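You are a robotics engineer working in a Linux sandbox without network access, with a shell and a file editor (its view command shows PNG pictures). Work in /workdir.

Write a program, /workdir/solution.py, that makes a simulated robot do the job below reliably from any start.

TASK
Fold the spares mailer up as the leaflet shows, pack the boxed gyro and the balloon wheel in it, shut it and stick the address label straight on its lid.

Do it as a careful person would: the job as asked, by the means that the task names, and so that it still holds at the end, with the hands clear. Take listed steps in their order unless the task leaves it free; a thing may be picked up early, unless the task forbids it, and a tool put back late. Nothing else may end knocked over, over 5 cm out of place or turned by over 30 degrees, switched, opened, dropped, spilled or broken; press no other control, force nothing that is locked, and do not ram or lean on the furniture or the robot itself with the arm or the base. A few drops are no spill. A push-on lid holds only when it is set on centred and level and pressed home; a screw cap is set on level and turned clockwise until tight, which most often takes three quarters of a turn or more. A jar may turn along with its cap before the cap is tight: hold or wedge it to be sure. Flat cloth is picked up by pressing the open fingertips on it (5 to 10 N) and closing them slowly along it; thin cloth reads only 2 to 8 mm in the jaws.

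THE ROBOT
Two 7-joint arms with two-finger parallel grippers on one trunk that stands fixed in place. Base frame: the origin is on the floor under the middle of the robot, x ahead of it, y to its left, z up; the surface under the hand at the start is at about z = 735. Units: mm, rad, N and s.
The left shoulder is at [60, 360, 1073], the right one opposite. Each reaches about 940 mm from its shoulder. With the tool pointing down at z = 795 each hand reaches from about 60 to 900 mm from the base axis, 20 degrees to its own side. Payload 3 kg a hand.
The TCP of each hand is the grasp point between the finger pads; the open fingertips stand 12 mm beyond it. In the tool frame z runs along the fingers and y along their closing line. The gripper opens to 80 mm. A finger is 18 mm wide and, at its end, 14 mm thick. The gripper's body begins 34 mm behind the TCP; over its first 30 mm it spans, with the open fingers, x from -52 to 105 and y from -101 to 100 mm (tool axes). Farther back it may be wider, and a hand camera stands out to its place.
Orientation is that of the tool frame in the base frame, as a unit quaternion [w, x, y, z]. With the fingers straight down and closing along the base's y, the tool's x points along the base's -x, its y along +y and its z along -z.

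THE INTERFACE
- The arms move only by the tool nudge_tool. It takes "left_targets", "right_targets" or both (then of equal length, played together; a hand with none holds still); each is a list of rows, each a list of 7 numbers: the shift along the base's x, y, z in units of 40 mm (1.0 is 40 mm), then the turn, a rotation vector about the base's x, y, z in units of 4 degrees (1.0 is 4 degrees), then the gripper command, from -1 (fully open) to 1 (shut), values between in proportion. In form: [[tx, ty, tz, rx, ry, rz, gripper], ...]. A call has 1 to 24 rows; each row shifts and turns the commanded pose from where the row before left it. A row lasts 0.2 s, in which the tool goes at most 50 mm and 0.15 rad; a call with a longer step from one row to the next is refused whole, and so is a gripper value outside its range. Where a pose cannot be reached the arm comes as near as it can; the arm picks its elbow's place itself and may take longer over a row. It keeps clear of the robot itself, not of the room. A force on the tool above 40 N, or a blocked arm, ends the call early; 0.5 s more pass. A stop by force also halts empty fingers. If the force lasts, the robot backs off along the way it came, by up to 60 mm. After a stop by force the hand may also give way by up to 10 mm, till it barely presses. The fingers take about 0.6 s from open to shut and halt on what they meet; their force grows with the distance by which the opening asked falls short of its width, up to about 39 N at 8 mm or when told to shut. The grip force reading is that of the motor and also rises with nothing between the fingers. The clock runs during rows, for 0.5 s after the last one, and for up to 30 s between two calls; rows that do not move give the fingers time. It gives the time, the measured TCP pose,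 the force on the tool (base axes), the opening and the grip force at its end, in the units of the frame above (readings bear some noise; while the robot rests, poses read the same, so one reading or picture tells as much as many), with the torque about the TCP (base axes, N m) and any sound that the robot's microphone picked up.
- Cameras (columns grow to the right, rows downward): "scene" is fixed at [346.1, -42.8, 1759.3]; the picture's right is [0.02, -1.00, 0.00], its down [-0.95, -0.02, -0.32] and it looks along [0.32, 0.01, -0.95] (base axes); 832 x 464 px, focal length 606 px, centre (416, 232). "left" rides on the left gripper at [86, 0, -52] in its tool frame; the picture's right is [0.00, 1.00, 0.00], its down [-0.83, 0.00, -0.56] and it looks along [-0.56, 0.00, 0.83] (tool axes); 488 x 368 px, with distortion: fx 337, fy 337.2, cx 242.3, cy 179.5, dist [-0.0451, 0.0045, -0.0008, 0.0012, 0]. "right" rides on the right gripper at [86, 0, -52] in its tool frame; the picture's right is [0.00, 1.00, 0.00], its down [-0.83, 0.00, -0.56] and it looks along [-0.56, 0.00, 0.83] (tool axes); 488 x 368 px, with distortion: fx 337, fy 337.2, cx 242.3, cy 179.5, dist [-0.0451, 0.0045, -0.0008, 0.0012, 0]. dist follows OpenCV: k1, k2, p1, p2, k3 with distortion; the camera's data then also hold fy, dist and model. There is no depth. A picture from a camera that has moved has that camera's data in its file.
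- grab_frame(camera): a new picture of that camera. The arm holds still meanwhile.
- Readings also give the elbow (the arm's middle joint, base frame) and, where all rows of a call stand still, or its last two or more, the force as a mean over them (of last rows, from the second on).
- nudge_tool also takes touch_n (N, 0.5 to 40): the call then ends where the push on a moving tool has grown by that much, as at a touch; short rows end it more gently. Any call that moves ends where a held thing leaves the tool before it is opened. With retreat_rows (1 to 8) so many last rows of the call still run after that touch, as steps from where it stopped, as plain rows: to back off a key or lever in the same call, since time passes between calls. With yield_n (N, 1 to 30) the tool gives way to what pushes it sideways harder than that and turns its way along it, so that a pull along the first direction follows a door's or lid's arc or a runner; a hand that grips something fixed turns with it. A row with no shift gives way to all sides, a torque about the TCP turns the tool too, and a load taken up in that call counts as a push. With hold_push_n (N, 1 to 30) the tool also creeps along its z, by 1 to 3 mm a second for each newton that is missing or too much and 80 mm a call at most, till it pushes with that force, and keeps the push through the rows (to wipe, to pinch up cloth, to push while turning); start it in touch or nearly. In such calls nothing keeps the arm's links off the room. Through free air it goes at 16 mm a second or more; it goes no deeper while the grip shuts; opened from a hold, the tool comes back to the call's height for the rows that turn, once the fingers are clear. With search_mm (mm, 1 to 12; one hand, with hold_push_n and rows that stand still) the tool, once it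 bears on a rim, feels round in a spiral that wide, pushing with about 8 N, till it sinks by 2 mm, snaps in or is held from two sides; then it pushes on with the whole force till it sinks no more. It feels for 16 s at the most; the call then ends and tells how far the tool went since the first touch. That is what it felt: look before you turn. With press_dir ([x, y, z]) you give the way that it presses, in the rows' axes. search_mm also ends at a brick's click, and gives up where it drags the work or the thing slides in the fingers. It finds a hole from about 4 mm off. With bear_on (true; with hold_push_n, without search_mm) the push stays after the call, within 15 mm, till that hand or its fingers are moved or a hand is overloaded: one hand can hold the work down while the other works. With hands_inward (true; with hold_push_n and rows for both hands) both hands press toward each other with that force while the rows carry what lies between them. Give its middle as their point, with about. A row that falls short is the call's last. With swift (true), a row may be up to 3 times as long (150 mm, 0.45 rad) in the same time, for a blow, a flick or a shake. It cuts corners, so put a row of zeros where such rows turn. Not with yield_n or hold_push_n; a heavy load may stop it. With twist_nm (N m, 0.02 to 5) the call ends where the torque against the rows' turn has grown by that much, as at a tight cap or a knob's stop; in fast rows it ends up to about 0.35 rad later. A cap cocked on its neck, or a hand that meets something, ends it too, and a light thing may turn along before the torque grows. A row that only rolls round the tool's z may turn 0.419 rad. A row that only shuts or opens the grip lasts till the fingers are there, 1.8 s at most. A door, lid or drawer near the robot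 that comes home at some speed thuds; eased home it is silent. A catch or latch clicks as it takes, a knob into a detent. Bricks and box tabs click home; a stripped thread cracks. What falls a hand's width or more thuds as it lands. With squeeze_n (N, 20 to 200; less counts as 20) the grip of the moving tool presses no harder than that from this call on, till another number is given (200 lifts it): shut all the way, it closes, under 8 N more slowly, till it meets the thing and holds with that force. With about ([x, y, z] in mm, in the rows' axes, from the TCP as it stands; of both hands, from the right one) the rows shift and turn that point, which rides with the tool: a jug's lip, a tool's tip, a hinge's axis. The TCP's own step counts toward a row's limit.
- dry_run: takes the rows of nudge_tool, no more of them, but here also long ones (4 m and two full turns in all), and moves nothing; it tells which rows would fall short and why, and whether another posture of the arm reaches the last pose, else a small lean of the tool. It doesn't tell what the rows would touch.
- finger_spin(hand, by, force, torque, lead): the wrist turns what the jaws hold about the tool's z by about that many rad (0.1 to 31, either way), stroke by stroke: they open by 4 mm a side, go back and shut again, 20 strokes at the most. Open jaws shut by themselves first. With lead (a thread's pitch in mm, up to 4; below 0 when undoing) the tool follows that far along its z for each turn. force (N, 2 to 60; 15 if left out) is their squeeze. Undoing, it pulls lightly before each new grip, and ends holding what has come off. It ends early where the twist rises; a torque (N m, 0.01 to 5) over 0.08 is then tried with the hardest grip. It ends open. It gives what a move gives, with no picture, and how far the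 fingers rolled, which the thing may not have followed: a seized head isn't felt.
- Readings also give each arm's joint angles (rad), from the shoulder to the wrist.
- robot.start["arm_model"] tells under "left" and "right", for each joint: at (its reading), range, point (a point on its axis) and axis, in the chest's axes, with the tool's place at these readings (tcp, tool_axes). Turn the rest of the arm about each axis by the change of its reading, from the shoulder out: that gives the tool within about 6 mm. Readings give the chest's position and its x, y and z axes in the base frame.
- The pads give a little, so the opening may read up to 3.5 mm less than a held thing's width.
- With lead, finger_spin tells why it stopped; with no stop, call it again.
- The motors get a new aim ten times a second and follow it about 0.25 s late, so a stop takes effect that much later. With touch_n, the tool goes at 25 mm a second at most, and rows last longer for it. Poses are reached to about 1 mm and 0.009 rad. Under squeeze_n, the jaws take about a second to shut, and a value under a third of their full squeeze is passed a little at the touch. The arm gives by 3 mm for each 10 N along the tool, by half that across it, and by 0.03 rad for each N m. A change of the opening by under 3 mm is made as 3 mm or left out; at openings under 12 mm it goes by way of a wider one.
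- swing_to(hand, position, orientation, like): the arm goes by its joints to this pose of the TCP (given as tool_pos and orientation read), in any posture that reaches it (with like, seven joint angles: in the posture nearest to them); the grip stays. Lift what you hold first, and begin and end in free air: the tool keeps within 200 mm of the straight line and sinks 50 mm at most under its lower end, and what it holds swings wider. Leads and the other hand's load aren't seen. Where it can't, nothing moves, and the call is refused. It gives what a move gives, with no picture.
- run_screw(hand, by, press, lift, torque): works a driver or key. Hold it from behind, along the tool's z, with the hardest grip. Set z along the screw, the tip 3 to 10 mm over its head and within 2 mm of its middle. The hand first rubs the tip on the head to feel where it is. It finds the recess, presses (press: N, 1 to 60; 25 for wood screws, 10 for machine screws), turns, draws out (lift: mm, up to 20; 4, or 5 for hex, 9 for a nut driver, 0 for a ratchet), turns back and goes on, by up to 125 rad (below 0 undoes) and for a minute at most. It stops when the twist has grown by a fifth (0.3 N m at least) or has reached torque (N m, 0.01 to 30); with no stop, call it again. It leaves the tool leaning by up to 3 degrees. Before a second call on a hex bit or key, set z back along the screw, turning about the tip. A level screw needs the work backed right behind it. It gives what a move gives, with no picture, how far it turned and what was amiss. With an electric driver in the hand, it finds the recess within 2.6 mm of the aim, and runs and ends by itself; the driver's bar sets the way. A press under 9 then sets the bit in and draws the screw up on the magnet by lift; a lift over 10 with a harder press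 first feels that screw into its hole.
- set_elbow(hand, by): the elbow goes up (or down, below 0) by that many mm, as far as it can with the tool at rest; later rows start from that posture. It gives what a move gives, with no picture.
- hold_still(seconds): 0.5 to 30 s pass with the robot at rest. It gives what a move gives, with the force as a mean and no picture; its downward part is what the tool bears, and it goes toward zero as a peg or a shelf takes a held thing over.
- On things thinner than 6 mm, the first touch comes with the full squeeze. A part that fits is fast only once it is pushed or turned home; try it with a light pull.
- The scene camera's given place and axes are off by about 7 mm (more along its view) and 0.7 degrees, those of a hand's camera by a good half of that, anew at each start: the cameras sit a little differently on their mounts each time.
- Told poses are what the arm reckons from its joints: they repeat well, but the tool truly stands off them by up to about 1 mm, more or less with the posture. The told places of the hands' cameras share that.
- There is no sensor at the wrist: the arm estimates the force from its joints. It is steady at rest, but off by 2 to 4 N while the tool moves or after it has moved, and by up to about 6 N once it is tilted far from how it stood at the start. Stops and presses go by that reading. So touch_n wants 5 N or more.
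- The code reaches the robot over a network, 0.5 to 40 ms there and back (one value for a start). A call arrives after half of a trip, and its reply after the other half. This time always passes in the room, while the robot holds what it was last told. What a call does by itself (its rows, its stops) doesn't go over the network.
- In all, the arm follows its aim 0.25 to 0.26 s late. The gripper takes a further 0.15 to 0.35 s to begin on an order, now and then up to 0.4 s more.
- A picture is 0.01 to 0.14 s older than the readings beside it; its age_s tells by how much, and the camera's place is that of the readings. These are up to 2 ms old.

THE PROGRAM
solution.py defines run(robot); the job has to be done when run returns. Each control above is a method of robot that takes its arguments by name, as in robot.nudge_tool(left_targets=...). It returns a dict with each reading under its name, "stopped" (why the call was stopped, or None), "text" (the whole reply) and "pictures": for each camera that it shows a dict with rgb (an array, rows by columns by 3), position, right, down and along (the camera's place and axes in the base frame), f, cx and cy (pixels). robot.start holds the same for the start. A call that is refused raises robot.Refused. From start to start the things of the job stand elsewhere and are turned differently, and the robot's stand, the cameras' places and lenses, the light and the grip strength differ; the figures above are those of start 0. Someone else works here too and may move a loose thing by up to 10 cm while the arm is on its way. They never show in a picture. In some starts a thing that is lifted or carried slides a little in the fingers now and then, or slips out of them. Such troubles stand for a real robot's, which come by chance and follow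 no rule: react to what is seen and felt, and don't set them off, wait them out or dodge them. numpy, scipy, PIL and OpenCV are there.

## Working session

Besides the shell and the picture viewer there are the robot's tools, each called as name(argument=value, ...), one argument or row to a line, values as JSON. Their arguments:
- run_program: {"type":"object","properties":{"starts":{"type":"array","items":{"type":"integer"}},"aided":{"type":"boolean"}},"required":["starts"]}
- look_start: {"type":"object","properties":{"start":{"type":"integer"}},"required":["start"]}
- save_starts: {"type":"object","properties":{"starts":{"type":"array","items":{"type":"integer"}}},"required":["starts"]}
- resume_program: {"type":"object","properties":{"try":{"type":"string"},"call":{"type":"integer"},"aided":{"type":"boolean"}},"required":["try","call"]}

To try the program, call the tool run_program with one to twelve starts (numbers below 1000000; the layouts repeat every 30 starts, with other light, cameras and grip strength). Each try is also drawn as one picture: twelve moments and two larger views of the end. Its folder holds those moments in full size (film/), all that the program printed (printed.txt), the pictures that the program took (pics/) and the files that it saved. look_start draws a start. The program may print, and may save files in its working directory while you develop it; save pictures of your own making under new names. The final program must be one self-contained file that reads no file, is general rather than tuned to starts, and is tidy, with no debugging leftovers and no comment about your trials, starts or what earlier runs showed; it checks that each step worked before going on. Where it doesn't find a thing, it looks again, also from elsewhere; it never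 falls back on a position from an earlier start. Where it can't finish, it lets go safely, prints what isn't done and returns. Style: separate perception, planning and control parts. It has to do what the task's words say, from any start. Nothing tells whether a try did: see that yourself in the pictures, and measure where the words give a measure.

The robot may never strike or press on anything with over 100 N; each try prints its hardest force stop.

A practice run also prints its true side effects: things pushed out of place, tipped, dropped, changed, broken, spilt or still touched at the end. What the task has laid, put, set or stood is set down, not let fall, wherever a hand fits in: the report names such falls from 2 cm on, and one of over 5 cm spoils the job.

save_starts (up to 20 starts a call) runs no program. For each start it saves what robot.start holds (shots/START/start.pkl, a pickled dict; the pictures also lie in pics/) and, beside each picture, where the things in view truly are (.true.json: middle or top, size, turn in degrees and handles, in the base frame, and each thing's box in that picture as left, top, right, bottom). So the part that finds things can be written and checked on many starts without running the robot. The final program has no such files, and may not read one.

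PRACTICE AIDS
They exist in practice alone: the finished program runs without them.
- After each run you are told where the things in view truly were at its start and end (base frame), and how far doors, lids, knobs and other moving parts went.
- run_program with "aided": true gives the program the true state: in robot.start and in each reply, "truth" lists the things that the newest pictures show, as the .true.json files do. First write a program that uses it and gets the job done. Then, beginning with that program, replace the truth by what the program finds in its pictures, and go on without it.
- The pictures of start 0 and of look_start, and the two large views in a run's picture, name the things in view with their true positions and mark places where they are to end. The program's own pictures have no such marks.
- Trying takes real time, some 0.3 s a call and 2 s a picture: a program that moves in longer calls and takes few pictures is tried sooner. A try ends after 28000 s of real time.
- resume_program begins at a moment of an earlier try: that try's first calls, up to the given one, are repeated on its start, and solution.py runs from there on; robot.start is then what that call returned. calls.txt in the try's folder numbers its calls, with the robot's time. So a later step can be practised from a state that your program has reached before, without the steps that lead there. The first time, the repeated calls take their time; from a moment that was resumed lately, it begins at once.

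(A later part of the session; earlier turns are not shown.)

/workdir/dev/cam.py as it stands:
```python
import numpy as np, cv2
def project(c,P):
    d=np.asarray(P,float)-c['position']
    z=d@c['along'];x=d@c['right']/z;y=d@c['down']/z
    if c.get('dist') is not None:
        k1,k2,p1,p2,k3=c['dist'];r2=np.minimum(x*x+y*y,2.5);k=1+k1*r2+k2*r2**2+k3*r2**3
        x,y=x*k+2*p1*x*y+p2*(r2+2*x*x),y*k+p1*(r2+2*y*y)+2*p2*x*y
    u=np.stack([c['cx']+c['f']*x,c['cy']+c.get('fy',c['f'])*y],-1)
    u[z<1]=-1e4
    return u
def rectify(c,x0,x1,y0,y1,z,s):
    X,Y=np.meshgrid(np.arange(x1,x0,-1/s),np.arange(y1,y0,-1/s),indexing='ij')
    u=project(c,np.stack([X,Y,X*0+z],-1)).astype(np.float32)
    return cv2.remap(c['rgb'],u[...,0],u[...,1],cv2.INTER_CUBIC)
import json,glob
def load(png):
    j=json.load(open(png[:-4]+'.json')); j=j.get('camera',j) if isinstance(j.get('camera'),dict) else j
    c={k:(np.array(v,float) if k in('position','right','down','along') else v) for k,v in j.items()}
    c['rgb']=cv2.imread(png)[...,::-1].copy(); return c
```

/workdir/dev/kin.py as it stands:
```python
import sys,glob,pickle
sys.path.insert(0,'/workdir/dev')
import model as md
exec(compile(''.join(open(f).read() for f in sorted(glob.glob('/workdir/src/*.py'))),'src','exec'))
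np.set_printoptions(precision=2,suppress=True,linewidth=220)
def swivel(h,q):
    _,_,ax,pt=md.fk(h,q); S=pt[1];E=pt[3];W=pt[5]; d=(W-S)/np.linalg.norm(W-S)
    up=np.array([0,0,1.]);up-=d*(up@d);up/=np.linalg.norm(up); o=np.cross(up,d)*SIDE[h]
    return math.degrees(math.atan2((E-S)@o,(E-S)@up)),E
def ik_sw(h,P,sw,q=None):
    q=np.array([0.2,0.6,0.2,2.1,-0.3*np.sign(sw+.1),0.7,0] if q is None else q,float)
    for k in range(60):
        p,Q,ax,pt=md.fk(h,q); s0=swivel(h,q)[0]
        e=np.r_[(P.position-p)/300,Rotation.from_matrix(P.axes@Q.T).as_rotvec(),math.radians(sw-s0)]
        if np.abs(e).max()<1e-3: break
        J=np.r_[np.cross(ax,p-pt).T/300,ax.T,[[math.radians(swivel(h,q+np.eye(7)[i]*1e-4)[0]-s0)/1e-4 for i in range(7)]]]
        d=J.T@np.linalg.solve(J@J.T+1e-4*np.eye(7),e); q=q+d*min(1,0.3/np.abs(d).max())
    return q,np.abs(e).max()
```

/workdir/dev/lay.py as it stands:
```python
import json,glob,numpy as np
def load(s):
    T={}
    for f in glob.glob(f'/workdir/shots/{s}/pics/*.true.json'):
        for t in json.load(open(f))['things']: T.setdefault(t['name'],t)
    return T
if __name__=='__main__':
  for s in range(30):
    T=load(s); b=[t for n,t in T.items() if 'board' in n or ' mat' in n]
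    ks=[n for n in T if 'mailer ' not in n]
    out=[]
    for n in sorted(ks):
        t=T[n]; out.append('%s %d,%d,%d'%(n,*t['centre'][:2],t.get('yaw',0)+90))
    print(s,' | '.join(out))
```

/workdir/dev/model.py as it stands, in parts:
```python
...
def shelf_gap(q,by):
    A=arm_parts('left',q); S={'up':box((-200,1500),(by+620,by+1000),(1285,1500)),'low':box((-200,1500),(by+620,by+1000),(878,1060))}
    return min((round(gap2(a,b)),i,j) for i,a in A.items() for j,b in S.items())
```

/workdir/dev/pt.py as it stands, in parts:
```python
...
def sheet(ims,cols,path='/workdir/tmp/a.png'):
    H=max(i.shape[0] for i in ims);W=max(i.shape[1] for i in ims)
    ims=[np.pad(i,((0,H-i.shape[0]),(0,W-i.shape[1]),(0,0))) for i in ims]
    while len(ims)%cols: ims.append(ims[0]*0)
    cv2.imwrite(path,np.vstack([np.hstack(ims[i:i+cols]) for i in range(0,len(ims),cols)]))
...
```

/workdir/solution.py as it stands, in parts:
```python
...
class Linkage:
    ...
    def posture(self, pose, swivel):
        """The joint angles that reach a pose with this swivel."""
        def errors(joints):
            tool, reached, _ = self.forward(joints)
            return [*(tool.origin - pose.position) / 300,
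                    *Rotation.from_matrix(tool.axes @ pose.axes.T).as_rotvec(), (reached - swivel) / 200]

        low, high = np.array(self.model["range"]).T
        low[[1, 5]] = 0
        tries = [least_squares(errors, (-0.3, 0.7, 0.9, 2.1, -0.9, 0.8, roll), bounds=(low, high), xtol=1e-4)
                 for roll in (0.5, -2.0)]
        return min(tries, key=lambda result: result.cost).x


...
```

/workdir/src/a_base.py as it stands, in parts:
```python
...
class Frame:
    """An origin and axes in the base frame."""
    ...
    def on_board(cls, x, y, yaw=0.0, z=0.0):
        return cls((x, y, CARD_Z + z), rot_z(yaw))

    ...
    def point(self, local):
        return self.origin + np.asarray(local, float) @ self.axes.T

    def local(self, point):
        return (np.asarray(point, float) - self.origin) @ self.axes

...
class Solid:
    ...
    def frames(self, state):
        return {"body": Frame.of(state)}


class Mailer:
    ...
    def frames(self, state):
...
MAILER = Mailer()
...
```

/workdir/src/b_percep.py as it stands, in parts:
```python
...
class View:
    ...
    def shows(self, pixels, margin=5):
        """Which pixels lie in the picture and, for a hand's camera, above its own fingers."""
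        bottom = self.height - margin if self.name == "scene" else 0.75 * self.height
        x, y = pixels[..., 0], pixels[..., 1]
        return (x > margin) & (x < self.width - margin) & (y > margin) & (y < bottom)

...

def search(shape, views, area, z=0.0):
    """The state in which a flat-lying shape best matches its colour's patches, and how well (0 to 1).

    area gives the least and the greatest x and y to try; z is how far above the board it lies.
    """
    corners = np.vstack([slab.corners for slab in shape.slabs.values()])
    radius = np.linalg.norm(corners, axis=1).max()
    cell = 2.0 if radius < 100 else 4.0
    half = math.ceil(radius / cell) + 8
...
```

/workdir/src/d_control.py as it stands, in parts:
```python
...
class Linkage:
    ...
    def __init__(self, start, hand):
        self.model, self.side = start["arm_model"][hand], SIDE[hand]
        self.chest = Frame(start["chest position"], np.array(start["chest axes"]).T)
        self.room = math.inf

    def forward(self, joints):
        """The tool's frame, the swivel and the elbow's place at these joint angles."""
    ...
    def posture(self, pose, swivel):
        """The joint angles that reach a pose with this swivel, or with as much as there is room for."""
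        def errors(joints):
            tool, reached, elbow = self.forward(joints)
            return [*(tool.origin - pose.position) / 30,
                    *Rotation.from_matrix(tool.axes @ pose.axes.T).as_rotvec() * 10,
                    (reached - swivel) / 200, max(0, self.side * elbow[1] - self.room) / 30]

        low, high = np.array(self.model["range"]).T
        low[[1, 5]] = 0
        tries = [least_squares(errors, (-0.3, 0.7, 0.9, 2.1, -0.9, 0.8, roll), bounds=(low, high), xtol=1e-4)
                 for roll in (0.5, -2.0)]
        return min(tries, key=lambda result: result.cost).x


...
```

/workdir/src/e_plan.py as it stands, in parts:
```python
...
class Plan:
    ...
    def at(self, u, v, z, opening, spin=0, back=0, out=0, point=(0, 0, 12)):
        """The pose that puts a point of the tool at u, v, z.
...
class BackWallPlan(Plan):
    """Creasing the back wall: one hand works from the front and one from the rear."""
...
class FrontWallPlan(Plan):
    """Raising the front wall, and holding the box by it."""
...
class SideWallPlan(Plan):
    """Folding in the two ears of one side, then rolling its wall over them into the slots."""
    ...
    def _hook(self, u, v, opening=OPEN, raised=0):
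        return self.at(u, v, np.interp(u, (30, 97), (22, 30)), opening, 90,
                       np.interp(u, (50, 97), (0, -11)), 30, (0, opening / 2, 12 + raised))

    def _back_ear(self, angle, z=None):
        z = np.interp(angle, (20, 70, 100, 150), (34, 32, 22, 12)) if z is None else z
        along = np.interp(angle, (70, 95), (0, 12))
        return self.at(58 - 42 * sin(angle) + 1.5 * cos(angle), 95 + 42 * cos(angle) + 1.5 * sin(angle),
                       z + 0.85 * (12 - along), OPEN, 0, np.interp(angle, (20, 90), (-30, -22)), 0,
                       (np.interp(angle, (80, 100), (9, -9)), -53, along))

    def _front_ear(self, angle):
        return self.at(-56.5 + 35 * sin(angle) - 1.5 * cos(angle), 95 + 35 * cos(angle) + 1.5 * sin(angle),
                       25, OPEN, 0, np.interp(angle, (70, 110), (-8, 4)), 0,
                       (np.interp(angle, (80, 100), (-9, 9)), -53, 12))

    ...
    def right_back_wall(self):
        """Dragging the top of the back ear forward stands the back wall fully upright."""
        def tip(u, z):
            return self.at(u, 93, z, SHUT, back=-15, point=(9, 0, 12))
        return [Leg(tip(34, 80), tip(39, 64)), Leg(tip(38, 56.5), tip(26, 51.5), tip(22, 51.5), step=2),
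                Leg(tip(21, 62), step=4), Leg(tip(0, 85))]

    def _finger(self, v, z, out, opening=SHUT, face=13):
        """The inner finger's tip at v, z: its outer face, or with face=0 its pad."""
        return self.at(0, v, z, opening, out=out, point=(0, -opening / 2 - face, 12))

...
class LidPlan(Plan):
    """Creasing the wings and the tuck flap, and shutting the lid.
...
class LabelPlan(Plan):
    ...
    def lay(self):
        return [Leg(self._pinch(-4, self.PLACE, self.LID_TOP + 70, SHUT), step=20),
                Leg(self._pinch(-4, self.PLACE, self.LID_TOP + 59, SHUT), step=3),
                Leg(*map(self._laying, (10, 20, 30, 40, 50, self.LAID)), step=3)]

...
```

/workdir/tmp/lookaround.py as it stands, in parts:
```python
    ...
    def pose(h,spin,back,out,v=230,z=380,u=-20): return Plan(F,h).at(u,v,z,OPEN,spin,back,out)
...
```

View /workdir/runs/061_start19/film.png

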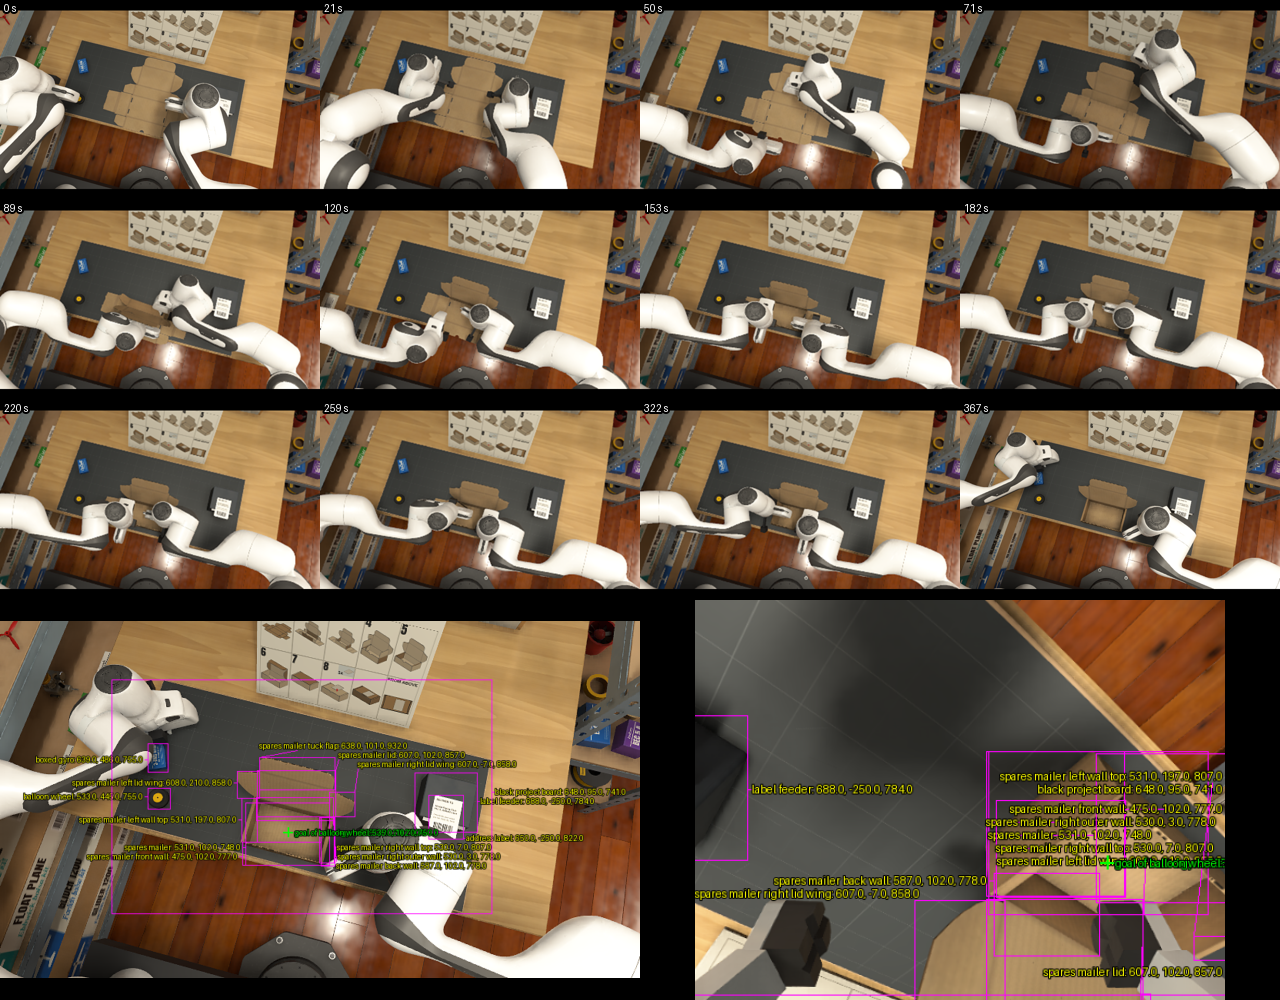

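```bash
cd /workdir/dev && cat > t16.py <<'E'
from kin import *
import lay
h='left'
def poses(F):
    S=SideWallPlan(F,h);B=BackWallPlan(F,h);W=FrontWallPlan(F,h);L=LidPlan(F,h)
    return {'hook97':S._hook(97,138),'hook20':S._hook(20,134),'be8':S._back_ear(8),'be90':S._back_ear(90),'be158':S._back_ear(158),'fe0':S._front_ear(0),'fe158':S._front_ear(158),
     'nudge':S.right_back_wall()[1].poses[0],'w227':S._finger(227,0,0),'w200':S._finger(200,36,25),'w97':S._finger(97,103,25,80),'w50':S._finger(50,59,25,55,0),'lock':S.at(0,95,20,30,out=-14)}
for X in (640,690):
  R={}
  for by in (96,-20,-145):
    for n,P in poses(Frame.on_board(X,by-80)).items():
        R.setdefault(n,[]).append(' '.join('%5.2f/%4.1f/%3d'%(q[5],q[4],md.shelf_gap(q,by)[0]) if e<.01 else '     --      ' for q,e in (ik_sw(h,P,sw) for sw in (-12,0,12,25))))
  print(X)
  for n,r in R.items(): print('%-7s'%n,' | '.join(r))
for s in range(30):
    T=lay.load(s); l=T['address label']['centre']; st=np.array([l[0]-3-118,l[1]+345])
    print(s,st.round(),*['%s %s'%(n[-5:],(np.array(T[n]['centre'][:2])-st).round().astype(int).tolist()+[int(T[n]['yaw']+90)]) for n in ('spares mailer','boxed gyro','balloon wheel')])
E
python3 t16.py
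```

```text
640
hook97   0.62/ 1.3/ 60  0.48/ 1.1/ 60  0.34/ 0.9/ 60  0.22/ 0.3/ 60 |  0.55/ 1.3/ 60  0.41/ 1.1/ 60  0.28/ 0.8/ 60  0.18/ 0.2/ 60 |  0.50/ 1.2/ 60  0.38/ 0.9/ 60  0.28/ 0.5/ 60  0.24/-0.1/ 58
hook20   0.75/ 1.2/ 60  0.60/ 1.0/ 60  0.46/ 0.7/ 60  0.35/ 0.3/ 60 |  0.69/ 1.2/ 60  0.54/ 1.0/ 60  0.41/ 0.7/ 60  0.31/ 0.2/ 60 |  0.65/ 1.2/ 60  0.52/ 0.9/ 60  0.41/ 0.6/ 60  0.33/ 0.1/ 58
be8     -0.05/ 1.1/ 60  0.06/-1.4/ 60  0.22/-1.5/ 60  0.39/-1.7/ 60 |  0.04/-0.6/ 60  0.18/-1.1/ 60  0.33/-1.4/ 60  0.49/-1.6/ 60 |  0.24/-0.4/ 60  0.34/-0.9/ 60  0.47/-1.1/ 60  0.61/-1.4/ 58
be90     0.03/ 0.5/ 60  0.11/-0.9/ 60  0.27/-1.3/ 60  0.44/-1.5/ 60 |  0.14/-0.1/ 60  0.24/-0.8/ 60  0.38/-1.1/ 60  0.54/-1.3/ 60 |  0.35/-0.1/ 60  0.42/-0.6/ 60  0.52/-0.9/ 60  0.65/-1.2/ 58
be158    0.05/ 0.2/ 60  0.15/-0.9/ 60  0.30/-1.2/ 60  0.46/-1.4/ 60 |  0.21/-0.1/ 60  0.29/-0.7/ 60  0.41/-1.0/ 60  0.56/-1.3/ 60 |  0.45/-0.1/ 60  0.50/-0.5/ 60  0.58/-0.8/ 60  0.70/-1.1/ 60
fe0      0.25/ 0.6/ 60  0.20/-0.2/ 60  0.32/-0.8/ 60  0.49/-1.1/ 60 |  0.33/ 0.4/ 60  0.30/-0.2/ 60  0.40/-0.7/ 60  0.55/-1.0/ 60 |  0.47/ 0.2/ 60  0.46/-0.2/ 60  0.53/-0.6/ 60  0.66/-0.9/ 58
fe158    0.65/ 0.4/ 60  0.61/ 0.0/ 60  0.63/-0.3/ 60  0.73/-0.6/ 60 |  0.75/ 0.4/ 60  0.71/ 0.1/ 60  0.73/-0.3/ 60  0.80/-0.6/ 60 |  0.92/ 0.3/ 60  0.89/ 0.1/ 60  0.90/-0.2/ 60  0.95/-0.5/ 60
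nudge    0.35/ 0.2/ 60  0.36/-0.3/ 60  0.45/-0.7/ 60  0.58/-1.0/ 60 |  0.49/ 0.1/ 60  0.50/-0.3/ 60  0.57/-0.6/ 60  0.69/-0.9/ 60 |  0.72/ 0.0/ 60  0.73/-0.2/ 60  0.78/-0.5/ 60  0.86/-0.8/ 60
w227     0.50/ 0.4/ 60  0.46/-0.0/ 60  0.50/-0.4/ 60  0.62/-0.8/ 60 |  0.56/ 0.4/ 60  0.52/ 0.0/ 60  0.56/-0.4/ 60  0.67/-0.7/ 60 |  0.68/ 0.3/ 60  0.65/-0.0/ 60  0.68/-0.3/ 60  0.76/-0.7/ 57
w200     0.75/ 1.0/ 60  0.61/ 0.8/ 60  0.50/ 0.5/ 60  0.45/ 0.0/ 60 |  0.70/ 1.1/ 60  0.56/ 0.8/ 60  0.45/ 0.5/ 60  0.39/ 0.0/ 60 |  0.66/ 1.0/ 60  0.54/ 0.8/ 60  0.44/ 0.4/ 60  0.40/-0.0/ 56
w97      0.77/ 1.0/ 60  0.64/ 0.8/ 60  0.53/ 0.4/ 60  0.48/-0.0/ 60 |  0.72/ 1.0/ 60  0.59/ 0.7/ 60  0.50/ 0.4/ 60  0.46/-0.0/ 60 |  0.71/ 0.9/ 60  0.60/ 0.7/ 60  0.52/ 0.3/ 60  0.50/-0.1/ 58
w50      0.70/ 1.1/ 60  0.57/ 0.8/ 60  0.46/ 0.5/ 60  0.41/-0.0/ 60 |  0.68/ 1.0/ 60  0.56/ 0.8/ 60  0.46/ 0.4/ 60  0.42/-0.1/ 60 |  0.70/ 0.9/ 60  0.61/ 0.6/ 60  0.54/ 0.3/ 60  0.53/-0.1/ 59
lock     0.75/-0.0/ 60  0.78/-0.3/ 60  0.85/-0.6/ 60  0.96/-0.8/ 60 |  0.93/ 0.0/ 60  0.95/-0.2/ 60  1.00/-0.5/ 60  1.09/-0.7/ 60 |  1.29/ 0.0/ 60  1.29/-0.2/ 60  1.32/-0.4/ 60  1.36/-0.6/ 60
690
hook97   0.66/ 1.2/ 60  0.53/ 1.0/ 60  0.42/ 0.7/ 60  0.33/ 0.2/ 60 |  0.60/ 1.2/ 60  0.48/ 0.9/ 60  0.37/ 0.6/ 60  0.31/ 0.1/ 60 |  0.58/ 1.0/ 60  0.49/ 0.7/ 60  0.42/ 0.4/ 60  0.39/-0.0/ 60
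hook20   0.79/ 1.1/ 60  0.66/ 0.9/ 60  0.54/ 0.6/ 60  0.46/ 0.2/ 60 |  0.74/ 1.1/ 60  0.61/ 0.9/ 60  0.50/ 0.6/ 60  0.42/ 0.2/ 60 |  0.71/ 1.1/ 60  0.60/ 0.8/ 60  0.51/ 0.5/ 60  0.46/ 0.1/ 58
be8     -0.00/ 0.5/ 60  0.08/-1.0/ 60  0.23/-1.3/ 60  0.39/-1.5/ 60 |  0.11/-0.3/ 60  0.21/-0.9/ 60  0.34/-1.2/ 60  0.49/-1.4/ 60 |  0.32/-0.3/ 60  0.40/-0.7/ 60  0.50/-1.0/ 60  0.62/-1.2/ 59
be90     0.11/ 0.4/ 60  0.15/-0.6/ 60  0.29/-1.1/ 60  0.45/-1.3/ 60 |  0.23/ 0.0/ 60  0.29/-0.6/ 60  0.41/-0.9/ 60  0.55/-1.2/ 60 |  0.45/-0.1/ 60  0.49/-0.5/ 60  0.57/-0.8/ 60  0.68/-1.1/ 59
be158    0.15/ 0.2/ 60  0.20/-0.6/ 60  0.33/-1.0/ 60  0.48/-1.3/ 60 |  0.30/-0.0/ 60  0.35/-0.5/ 60  0.45/-0.9/ 60  0.58/-1.2/ 60 |  0.57/-0.1/ 60  0.60/-0.4/ 60  0.66/-0.7/ 60  0.75/-1.0/ 60
fe0      0.33/ 0.5/ 60  0.28/-0.1/ 60  0.37/-0.7/ 60  0.52/-1.0/ 60 |  0.40/ 0.3/ 60  0.38/-0.2/ 60  0.46/-0.6/ 60  0.59/-0.9/ 60 |  0.55/ 0.2/ 60  0.54/-0.2/ 60  0.60/-0.5/ 60  0.71/-0.8/ 58
fe158    0.74/ 0.4/ 60  0.70/ 0.0/ 60  0.73/-0.3/ 60  0.80/-0.6/ 60 |  0.84/ 0.3/ 60  0.81/ 0.0/ 60  0.83/-0.2/ 60  0.89/-0.5/ 60 |  1.05/ 0.3/ 60  1.03/ 0.0/ 60  1.04/-0.2/ 60  1.08/-0.5/ 60
nudge    0.45/ 0.2/ 60  0.45/-0.2/ 60  0.52/-0.6/ 60  0.63/-0.9/ 60 |  0.59/ 0.1/ 60  0.60/-0.2/ 60  0.65/-0.5/ 60  0.75/-0.8/ 60 |  0.90/ 0.0/ 60  0.91/-0.2/ 60  0.94/-0.4/ 60  0.98/-0.7/ 60
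w227     0.60/ 0.4/ 60  0.56/-0.0/ 60  0.60/-0.4/ 60  0.69/-0.7/ 60 |  0.66/ 0.3/ 60  0.63/-0.0/ 60  0.66/-0.3/ 60  0.74/-0.7/ 60 |  0.78/ 0.3/ 60  0.76/-0.0/ 60  0.78/-0.3/ 59  0.85/-0.6/ 58
w200     0.81/ 1.0/ 60  0.69/ 0.7/ 60  0.59/ 0.4/ 60  0.55/ 0.0/ 60 |  0.76/ 1.0/ 60  0.64/ 0.7/ 60  0.54/ 0.4/ 60  0.50/ 0.0/ 60 |  0.74/ 0.9/ 60  0.63/ 0.7/ 60  0.55/ 0.4/ 59  0.52/-0.0/ 57
w97      0.83/ 0.9/ 60  0.71/ 0.7/ 60  0.62/ 0.4/ 60  0.58/-0.0/ 60 |  0.79/ 0.9/ 60  0.68/ 0.7/ 60  0.60/ 0.4/ 60  0.56/-0.0/ 60 |  0.79/ 0.8/ 60  0.70/ 0.6/ 60  0.64/ 0.3/ 60  0.62/-0.1/ 58
w50      0.77/ 1.0/ 60  0.65/ 0.7/ 60  0.56/ 0.4/ 60  0.52/-0.0/ 60 |  0.75/ 0.9/ 60  0.65/ 0.7/ 60  0.57/ 0.4/ 60  0.54/-0.0/ 60 |  0.80/ 0.8/ 60  0.73/ 0.5/ 60  0.69/ 0.3/ 60  0.67/-0.1/ 60
lock     0.85/-0.0/ 60  0.87/-0.3/ 60  0.93/-0.6/ 60  1.03/-0.8/ 60 |  1.05/ 0.0/ 60  1.06/-0.2/ 60  1.11/-0.5/ 60  1.18/-0.7/ 60 |      --            --            --            --      
0 [586.  -5.] ailer [33, -1, 0]  gyro [177, 321, 146] wheel [4, 277, -77]
1 [528. -57.] ailer [44, -14, 13]  gyro [190, 284, 175] wheel [12, 278, 185]
2 [529. -23.] ailer [38, 1, -1]  gyro [176, 328, -19] wheel [10, 256, 176]
3 [ 527. -145.] ailer [40, 1, -1]  gyro [167, 305, 7] wheel [27, 333, 86]
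4 [ 537. -120.] ailer [35, 0, 0]  gyro [154, 257, -13] wheel [70, 366, -11]
5 [532.  26.] ailer [37, 0, 0]  gyro [159, 274, 144] wheel [9, 369, -87]
6 [ 537. -120.] ailer [35, 0, 0]  gyro [155, 316, 127] wheel [-20, 351, -87]
7 [ 528. -114.] ailer [33, 0, 0]  gyro [179, 297, 15] wheel [24, 285, 35]
8 [538. -46.] ailer [35, 0, 0]  gyro [178, 252, -23] wheel [81, 355, 106]
9 [537.  80.] ailer [35, 0, 0]  gyro [169, 379, 167] wheel [130, 254, 234]
10 [532. -21.] ailer [37, 0, 0]  gyro [185, 279, -45] wheel [146, 380, 97]
11 [534. -51.] ailer [31, -1, 1]  gyro [188, 266, 234] wheel [39, 352, 73]
12 [528. -73.] ailer [33, -1, 0]  gyro [170, 367, -82] wheel [-26, 338, 122]
13 [535. -55.] ailer [32, 0, 0]  gyro [191, 218, 97] wheel [146, 354, 46]
14 [527. -52.] ailer [38, 1, 0]  gyro [187, 295, 74] wheel [148, 398, 224]
15 [584. -10.] ailer [32, -1, 0]  gyro [158, 275, 137] wheel [-42, 269, -40]
16 [529. -77.] ailer [34, 0, 0]  gyro [182, 293, 104] wheel [-1, 303, 0]
17 [528.  29.] ailer [33, -1, 0]  gyro [165, 251, 175] wheel [54, 375, 207]
18 [579.  19.] ailer [31, -1, 1]  gyro [175, 399, -58] wheel [5, 277, 173]
19 [529.  95.] ailer [36, 1, 0]  gyro [176, 388, 119] wheel [4, 350, 132]
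20 [528. -30.] ailer [35, 0, 0]  gyro [186, 291, -6] wheel [-38, 305, 145]
21 [537. -70.] ailer [35, 0, 0]  gyro [156, 356, 110] wheel [55, 398, 235]
22 [531. -10.] ailer [45, -41, -4]  gyro [175, 254, -74] wheel [62, 267, -27]
23 [532. -40.] ailer [37, 1, 0]  gyro [188, 400, 239] wheel [95, 330, 121]
24 [533.  31.] ailer [30, -1, 1]  gyro [190, 301, 2] wheel [-57, 264, -61]
25 [533.  31.] ailer [31, -1, 1]  gyro [188, 348, 153] wheel [32, 373, 250]
26 [537.  56.] ailer [33, 0, 0]  gyro [186, 257, 82] wheel [15, 315, 176]
27 [537.  30.] ailer [35, 0, 0]  gyro [158, 262, 228] wheel [33, 350, 131]
28 [530.  -5.] ailer [35, 0, 0]  gyro [186, 350, 8] wheel [22, 320, 66]
29 [537. -20.] ailer [35, 0, 0]  gyro [181, 341, -34] wheel [-48, 276, 228]
```

```bash
cd /workdir && python3 - <<'E'
import re
p='src/d_control.py'; s=open(p).read()
s=s.replace("        self.room = math.inf\n","")
s=s.replace('''        """The joint angles that reach a pose with this swivel, or with as much as there is room for."""
        def errors(joints):
            tool, reached, elbow = self.forward(joints)
            return [*(tool.origin - pose.position) / 30,
                    *Rotation.from_matrix(tool.axes @ pose.axes.T).as_rotvec() * 10,
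                    (reached - swivel) / 200, max(0, self.side * elbow[1] - self.room) / 30]
''','''        """The joint angles that reach a pose with this swivel."""
        def errors(joints):
            tool, reached, _ = self.forward(joints)
            return [*(tool.origin - pose.position) / 30, (reached - swivel) / 200,
                    *Rotation.from_matrix(tool.axes @ pose.axes.T).as_rotvec() * 10]
''')
s=s.replace('''        low[[1, 5]] = 0
        tries = [least_squares(errors, (-0.3, 0.7, 0.9, 2.1, -0.9, 0.8, roll), bounds=(low, high), xtol=1e-4)
''','''        low[[1, 5]] = 0
        tries = [least_squares(errors, (0, 0.6, swivel / 50, 2.1, -swivel / 50, 0.7, roll), bounds=(low, high), xtol=1e-4)
''')
open(p,'w').write(s)
E
grep -n "leaflet" -i shots/0/pics/000_scene.true.json | head -3; python3 -c "
import sys; sys.path.insert(0,'dev')
import lay
for s in (0,3,19):
    T=lay.load(s)
    for n,t in T.items():
        if 'mailer ' not in n: print(s,n,t.get('centre'),t.get('size'),t.get('tilt'))
"; python3 -c "
import pickle
A=pickle.load(open('shots/0/start.pkl','rb'))['arm_model']
for h in A: print(h,A[h]['range'])"; sed -n '/packing the gyro/,$p' runs/061_start19/log.txt | cut -c1-200
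```

```text
0 spares mailer [619.0, -6.0, 748.0] [196.0, 113.0, 3.0] 0
0 boxed gyro [763.0, 316.0, 755.0] [75.0, 45.0, 17.0] 0
0 balloon wheel [590.0, 272.0, 755.0] [52.0, 52.0, 17.0] 0
0 address label [707.0, -350.0, 822.0] [66.0, 90.0, 0.0] 0
0 black project board [702.0, -5.0, 741.0] [900.0, 400.0, 12.0] 0
3 spares mailer [567.0, -144.0, 748.0] [196.0, 113.0, 3.0] 0
3 boxed gyro [694.0, 160.0, 755.0] [75.0, 45.0, 17.0] 0
3 balloon wheel [554.0, 188.0, 755.0] [52.0, 52.0, 17.0] 0
3 address label [648.0, -490.0, 822.0] [66.0, 90.0, 0.0] 0
19 spares mailer [565.0, 96.0, 748.0] [196.0, 113.0, 3.0] 0
19 boxed gyro [705.0, 483.0, 755.0] [75.0, 45.0, 17.0] 0
19 balloon wheel [533.0, 445.0, 755.0] [52.0, 52.0, 17.0] 0
19 address label [650.0, -250.0, 822.0] [66.0, 90.0, 0.0] 0
19 label feeder [688.0, -250.0, 784.0] [120.0, 118.0, 75.0] 0
19 black project board [648.0, 95.0, 741.0] [900.0, 400.0, 12.0] 0
left [[-2.86234, 2.86234], [-1.72788, 1.72788], [-2.86234, 2.86234], [0.10472, 3.03687], [-2.86234, 2.86234], [-0.57596, 3.12414], [-3.64774, 2.07694]]
right [[-2.86234, 2.86234], [-1.72788, 1.72788], [-2.86234, 2.86234], [0.10472, 3.03687], [-2.86234, 2.86234], [-0.57596, 3.12414], [-3.64774, 2.07694]]
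== packing the gyro after call 185
186 t352 pack:2 l 531,102,748 y0 t0   | l[0,-1,-2] w80 s39 r[0,-1,-1] w80  
187 t354 pack:3 l 531,102,748 y0 t0   | l[1,0,-1] w80 s34 r[-2,-1,1] w80  
188 t355 pack:3 w 531,102,748 y0 t0   | l[0,0,-2] w80 r[-2,-1,1] w80  
   FIT boxed gyro [189] err [-0.1  0.8 -0.2] sup 0.99 n69 x=704.9(0.3) y=483.8(0.2) yaw=-61.2(0.5)
190 t360 pack:6 l 531,102,748 y0 t0   gyro[646, 486, 755, 115, 0] | l[1,0,-1] w80 s66 r[-2,1,-1] w80  
191 t361 pack:7 w 531,102,748 y0 t0   gyro[639, 486, 755, 114, 0] | l[1,0,-1] w80 r[-2,1,-1] w80  
193 t363 pack:9 l 531,102,748 y0 t0   | l[0,-1,-1] w80 s65 r[-2,1,-1] w80  
194 t366 pack:10 l 531,102,748 y0 t0   | l[0,0,-1] w0 s65 r[-2,1,-1] w80  
195 t367 pack:11 w 531,102,748 y0 t0   | l[0,0,-1] w0 r[-2,1,-1] w80  
END {'B': 91.3, 'F': 91.5, 'lid': -22.3, 'RBe': 89.8, 'LBe': 89.6, 'RFe': 89.5, 'Ri': 89.1, 'Ro': 90.0, 'Rt': 90.6, 'LFe': 89.6, 'Li': 90.5, 'Lo': 90.5, 'Lt': 89.9} [([268.8, 608.0, 1113.0], [-1.105, 
```

```bash
cd /workdir && ls runs/062_start0/pics; python3 - <<'E'
import cv2,numpy as np
ims=[cv2.imread(f'runs/062_start0/pics/{n}.png') for n in ('021_right','024_right','028_right','006_left','009_left','013_left')]
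cv2.imwrite('tmp/m.png',cv2.resize(np.vstack([np.hstack(ims[:3]),np.hstack(ims[3:])]),None,fx=.8,fy=.8))
E
cat runs/062_start0/solution.py | tail -25
```

```text
000_left.json
000_left.png
000_right.json
000_right.png
000_scene.json
000_scene.png
006_left.json
006_left.png
009_left.json
009_left.png
013_left.json
013_left.png
021_right.json
021_right.png
024_right.json
024_right.png
028_right.json
028_right.png
    def lift_off(self):
        spot = self._on_label(0)
        return Leg(self.shifted(spot, 15, 15, 25), self.shifted(spot, 30, 150, 100), step=25)

    def dab(self, u):
        """Both fingertips press one stretch of the label on, near its two long edges."""
        def tips(height):
            return self.at(u, -self.side * self.PLACE, self.LID_TOP + height, 30)
        return [Leg(tips(15), tips(3), step=15), Leg(tips(-5), step=GENTLE), Leg(tips(15), step=10)]

def run(robot):
    arms=Arms(robot); F=Frame.on_board(565,0)
    # right camera looks to the left and back, left camera to the right
    def pose(h,spin,back,out,v=230,z=380,u=-20): return Plan(F,h).at(u,v,z,OPEN,spin,back,out)
    for h in HANDS:
        o=OTHER[h]
        arms.move(o,Leg(Plan(F,o).at(120,150,130,OPEN,0)))
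        arms.move(h,Leg(pose(h,0,0,0)))
        for sp,out in ((100,40),(135,60),(160,0)):
            R=F.axes@rot_z(-SIDE[h]*sp)@rot_y(-55)@DOWN
            try:
                arms.move(h,Leg(Pose(F.point((0,SIDE[h]*230,400)),R,80)))
            except Trouble as e: print(e)
            arms.wait(0.5); arms.shoot(h)
        arms.move(h,Leg(pose(h,60,0,0)))
```

View /workdir/tmp/m.png

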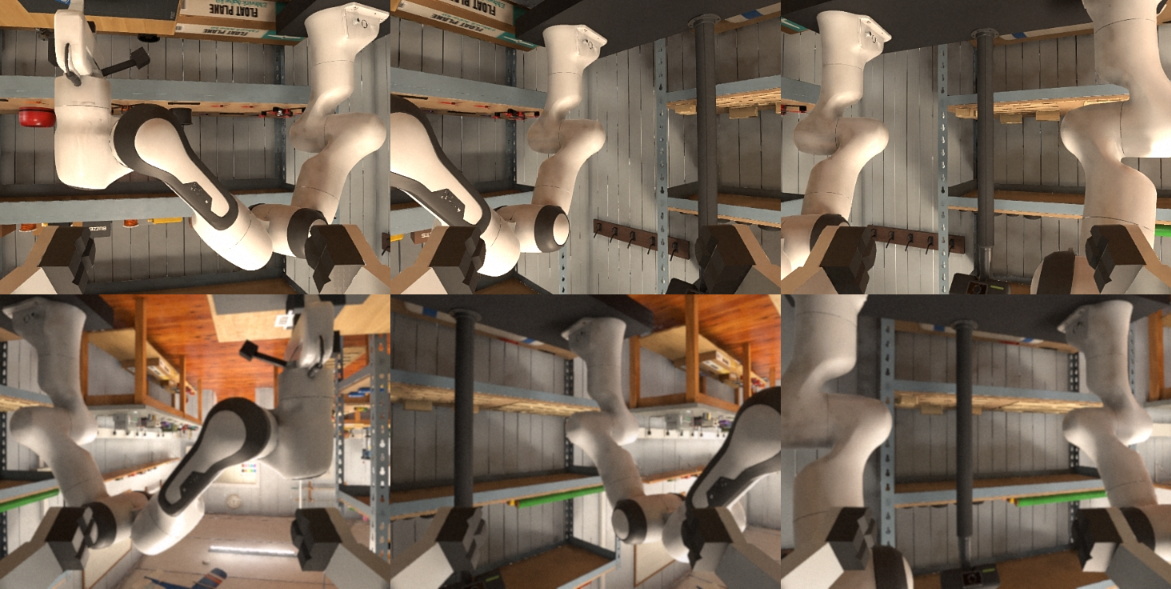

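```bash
cd /workdir && cat dev/pt.py dev/t9.py dev/mont.py; ls runs/061_start19/pics | grep png | tr '\n' ' '; grep FIT runs/061_start19/log.txt | cut -c1-220; cat runs/061_start19/pics/*_left.json | head -c 900
```

```text
import sys,glob,json,time
sys.path.insert(0,'/workdir/dev')
import cam
for f in sorted(glob.glob('/workdir/src/[a-c]_*.py')): exec(compile(open(f).read(),f,'exec'))
np.set_printoptions(precision=2,suppress=True,linewidth=200)
def mounts0(): return {n:np.zeros(10) for n in ('left','right','scene')}
def view(png,mounts): return View(png[:-4].split('_')[-1],cam.load(png),mounts) 
def overlay(fit,pngs,sc=1.0):
    out=[];i=0
    for o,p in zip(fit.outlines,pngs):
        im=cv2.resize(cv2.imread(p),None,fx=sc,fy=sc,interpolation=cv2.INTER_CUBIC)
        for px,m in zip(o.pixels,fit.matched[i:i+len(o.pixels)]): cv2.circle(im,tuple(np.round((px+.5)*sc-.5).astype(int)),1,(0,255,0) if m else (0,0,255),-1)
        i+=len(o.pixels); cv2.putText(im,p.split('/')[-1][:-4],(5,15),0,0.5,(0,255,255),1); out.append(im)
    return out
def sheet(ims,cols,path='/workdir/tmp/a.png'):
    H=max(i.shape[0] for i in ims);W=max(i.shape[1] for i in ims)
    ims=[np.pad(i,((0,H-i.shape[0]),(0,W-i.shape[1]),(0,0))) for i in ims]
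    while len(ims)%cols: ims.append(ims[0]*0)
    cv2.imwrite(path,np.vstack([np.hstack(ims[i:i+cols]) for i in range(0,len(ims),cols)]))
TRUE={1:(572,-71,13),4:(572,-120,0),9:(572,80,0),19:(565,96,0),22:(576,-51,-4),28:(565,-5,0)}
from pt import *
ims=[]
for s in (1,4):
    P=[p for p in sorted(glob.glob(f'/workdir/runs/059_start{s}/pics/*.png')) if 'scene' not in p and '/000_' not in p]
    m=mounts0(); V=[view(p,m) for p in P]
    st,sc=search(MAILER,V[:2],((430,760),(-300,300)))
    f=Fit(MAILER,st,dict(x=20,y=20,yaw=5),V,20,('left','right'))
    st,sc=search(BOARD,V[:4],((520,820),(-300,300))); f=Fit(BOARD,st,dict(x=20,y=20,yaw=3),V[:3],12); print(f.state)
    ims+=overlay(f,P[:3])
    i=0
    for o in f.outlines:
        d=o.measure('dark',8)/o.scale
        for nm,sel in (('front',o.local[:,0]<-199),('rear',o.local[:,0]>199),('left',o.local[:,1]>449),('right',o.local[:,1]<-449)):
            if sel.any(): print(nm,'%.1f'%np.nanmedian(d[sel]),end=' ')
        print()
sheet(ims,3)
import sys,cv2,numpy as np
# usage: mont.py out cols scale files...
out,cols,sc=sys.argv[1],int(sys.argv[2]),float(sys.argv[3])
ims=[]
for f in sys.argv[4:]:
    im=cv2.imread(f); im=cv2.resize(im,None,fx=sc,fy=sc,interpolation=cv2.INTER_CUBIC if sc>1 else cv2.INTER_AREA)
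    cv2.putText(im,f.split('/')[-1][:-4],(5,18),0,0.6,(0,255,255),2); ims.append(im)
H=max(i.shape[0] for i in ims);W=max(i.shape[1] for i in ims)
ims=[np.pad(i,((0,H-i.shape[0]),(0,W-i.shape[1]),(0,0))) for i in ims]
while len(ims)%cols: ims.append(ims[0]*0)
cv2.imwrite(out,np.vstack([np.hstack(ims[i:i+cols]) for i in range(0,len(ims),cols)]))
000_left.png 000_right.png 000_scene.png 003_left.png 004_right.png 008_left.png 009_right.png 012_left.png 013_right.png 017_left.png 018_right.png 028_left.png 029_right.png 052_left.png 053_right.png 075_left.png 076_right.png 095_right.png 098_right.png 123_right.png 144_right.png 155_left.png 159_left.png 182_left.png 204_left.png 214_left.png 215_right.png 218_left.png 219_right.png 223_left.png 227_left.png    FIT mailer [3, 4, 7, 8, 11, 12, 15, 16] err [ 0.7 -1.  -0.1] sup 0.75 n1201 x=565.7(0.6) y=95.0(0.6) yaw=-0.1(0.1)
   FIT board [3, 4, 7, 8, 11, 12, 15, 16] err None sup 0.67 n697 x=648.5(0.1) y=93.6(0.2) yaw=-0.1(0.0)
   FIT mailer [24, 25] err [ 0.9 -0.3  0.3] sup 0.76 n201 x=530.9(0.1) y=94.7(0.2) yaw=0.3(0.0)
   FIT mailer [42, 43] err [-0.7  0.4  0.4] sup 0.55 n183 x=536.3(0.3) y=103.4(0.2) yaw=-4.6(0.1) back=45.9(0.7) lid=0.3(0.9)
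   FIT mailer [60, 61] err [ 0.5 -0.1  0.7] sup 0.56 n267 x=536.5(0.2) y=102.9(0.2) yaw=-4.3(0.1) back=90.7(0.7) lid=-24.8(1.2) left back ear=-29.7(1.0) right back ear=-23.7(0.6)
   FIT mailer [77, 80] err [ 1.2 -0.8  0.2] sup 0.82 n228 x=531.2(0.2) y=95.2(0.3) yaw=0.2(0.1) lid=-25.4(1.1) back=88.3(0.5)
   FIT mailer [100] err [ 0.4 -1.1  0.2] sup 0.98 n106 x=531.4(0.2) y=94.9(0.4) yaw=0.2(0.1)
   FIT mailer [118] err [ 0.6 -2.4 -0.1] sup 0.97 n74 x=530.6(0.2) y=91.6(0.2) yaw=-0.1(0.2)
   FIT mailer [128, 131] err [ 1.3 -0.2 -0.1] sup 0.87 n238 x=533.3(0.2) y=50.8(0.2) yaw=-0.1(0.1) lid=-28.4(1.2) back=90.9(0.5)
   FIT mailer [151] err [ 1.2  0.3 -0.2] sup 0.97 n110 x=534.2(0.2) y=51.3(0.3) yaw=-0.2(0.1)
   FIT mailer [171] err [0.4 1.2 0. ] sup 0.99 n76 x=531.4(0.2) y=54.2(0.2) yaw=0.0(0.2)
   FIT mailer [180, 181, 184, 185] err [ 0.5  1.7 -0.3] sup 0.63 n287 x=531.5(0.1) y=103.7(0.2) yaw=-0.3(0.1) lid=-22.2(0.6)
   FIT boxed gyro [189] err [-0.1  0.8 -0.2] sup 0.99 n69 x=704.9(0.3) y=483.8(0.2) yaw=-61.2(0.5)
{"position": [411.9, 409.0, 1085.1], "right": [0.0018, 1.0, 0.0003], "down": [0.8261, -0.0016, 0.5635], "along": [0.5635, -0.0008, -0.8261], "f": 337.0, "cx": 242.3, "cy": 179.5, "fy": 337.2, "dist": [-0.0451, 0.0045, -0.0008, 0.0012, 0], "model": "radial", "age_s": 0.026}{"position": [488.4, 190.1, 1212.9], "right": [0.0006, 1.0, 0.0018], "down": [0.9451, -0.0012, 0.327], "along": [0.327, 0.0015, -0.9451], "f": 337.0, "cx": 242.3, "cy": 179.5, "fy": 337.2, "dist": [-0.0451, 0.0045, -0.0008, 0.0012, 0], "model": "radial", "age_s": 0.056}{"position": [636.8, 353.4, 1091.9], "right": [1.0, 0.0007, -0.0002], "down": [0.0007, -0.9438, 0.3306], "along": [0.0001, -0.3306, -0.9438], "f": 337.0, "cx": 242.3, "cy": 179.5, "fy": 337.2, "dist": [-0.0451, 0.0045, -0.0008, 0.0012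, 0], "model": "radial", "age_s": 0.041}{"position": [480.4, 342.5, 982.2], "right": [0.6437, 0.7652, 0.0009], "down": [0.6
```

```bash
cd /workdir && python3 - <<'E'
p='src/b_percep.py'; s=open(p).read()
s=s.replace('''def search(shape, views, area, z=0.0):''','''def silhouette(shape, state, view):
    camera, mask = view.frame(), np.zeros((view.height, view.width), np.uint8)
    for name, frame in shape.frames(state).items():
        points = camera.local(frame.point(shape.slabs[name].points))
        pixels = view.pixels(points[points[:, 2] > 30])
        if len(pixels) > 2:
            cv2.fillConvexPoly(mask, cv2.convexHull(np.int32(np.round(pixels))), 1)
    return mask


def agreement(shape, expected, feared, views):
    """Where two states would look different, the share of the pixels that side with the expected one."""
    siding, count, rim = 0, 0, np.ones((9, 9), np.uint8)
    for view in views:
        one, other = silhouette(shape, expected, view), silhouette(shape, feared, view)
        shown = view.shows(np.dstack(np.meshgrid(range(view.width), range(view.height))))
        covered = shown & (cv2.erode(one, rim) > cv2.dilate(other, rim))
        bare = shown & (cv2.erode(other, rim) > cv2.dilate(one, rim))
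        coloured = view.tints[shape.colour] > 0
        siding += (covered & coloured).sum() + (bare & ~coloured).sum()
        count += covered.sum() + bare.sum()
    return (siding + 50) / (count + 100)


def search(shape, views, area, z=0.0):''')
open(p,'w').write(s)
E
cat > dev/rv.py <<'E'
# views and fits of a run
from pt import *
import pickle
def load_run(name):
    D=pickle.load(open(f'/workdir/runs/{name}/dev.pkl','rb'))
    P=[p for p in sorted(glob.glob(f'/workdir/runs/{name}/pics/*.png')) if '/000_' not in p]
    return D,P
def shot_calls(D):
    used={c['n'] for c in D['calls']}; first=min(used)
    return [n for n in range(first,max(used)+5) if n not in used]
def views_of(D,P,fit):
    S=shot_calls(D); m={k:v.copy() for k,v in fit['mounts'].items()}
    pngs=[P[S.index(n)] for n,_ in fit['views']]
    return [view(p,m) for p in pngs],pngs
def paint(v,png,e,f):
    im=cv2.imread(png); 
    for st,col in ((e,(0,255,0)),(f,(0,0,255))):
        cv2.drawContours(im,cv2.findContours(silhouette(MAILER,st,v),cv2.RETR_LIST,cv2.CHAIN_APPROX_NONE)[0],-1,col,1)
    return im
E
cat > dev/t17.py <<'E'
from rv import *
ims=[]
for run in ('061_start19','061_start22'):
  D,P=load_run(run)
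  F=[f for f in D['fits'] if f['shape']=='mailer']
  for f in F:
    st=f['state']; V,pngs=views_of(D,P,f); h=V[0].name
    if len(V)>1: continue
    if st.get(h+' outer',0)>80: alts={'sprung':{h+' outer':52,h+' top':45,h+' inner':73},'75':{h+' outer':75,h+' top':60,h+' inner':80}}
    else: alts={'be':{h+' back ear':30},'be60':{h+' back ear':60},'fe':{h+' front ear':30},'fe60':{h+' front ear':60}}
    print(run,f['n'],h,{k:round(agreement(MAILER,st,{**st,**a},V),2) for k,a in alts.items()})
    a=list(alts.values()); ims.append(paint(V[0],pngs[0],st,{**st,**a[0],**(a[2] if len(a)>2 else {})}))
sheet(ims[:6],3)
E
cd dev && python3 t17.py
```

```text
061_start19 100 right {'be': np.float64(0.61), 'be60': np.float64(0.5), 'fe': np.float64(0.5), 'fe60': np.float64(0.5)}
061_start19 118 right {'sprung': np.float64(0.89), '75': np.float64(0.57)}
061_start19 151 left {'be': np.float64(0.62), 'be60': np.float64(0.5), 'fe': np.float64(0.5), 'fe60': np.float64(0.5)}
061_start19 171 left {'sprung': np.float64(0.89), '75': np.float64(0.57)}
061_start22 107 right {'be': np.float64(0.62), 'be60': np.float64(0.5), 'fe': np.float64(0.5), 'fe60': np.float64(0.5)}
061_start22 128 right {'sprung': np.float64(0.89), '75': np.float64(0.59)}
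061_start22 162 left {'be': np.float64(0.67), 'be60': np.float64(0.5), 'fe': np.float64(0.5), 'fe60': np.float64(0.5)}
```

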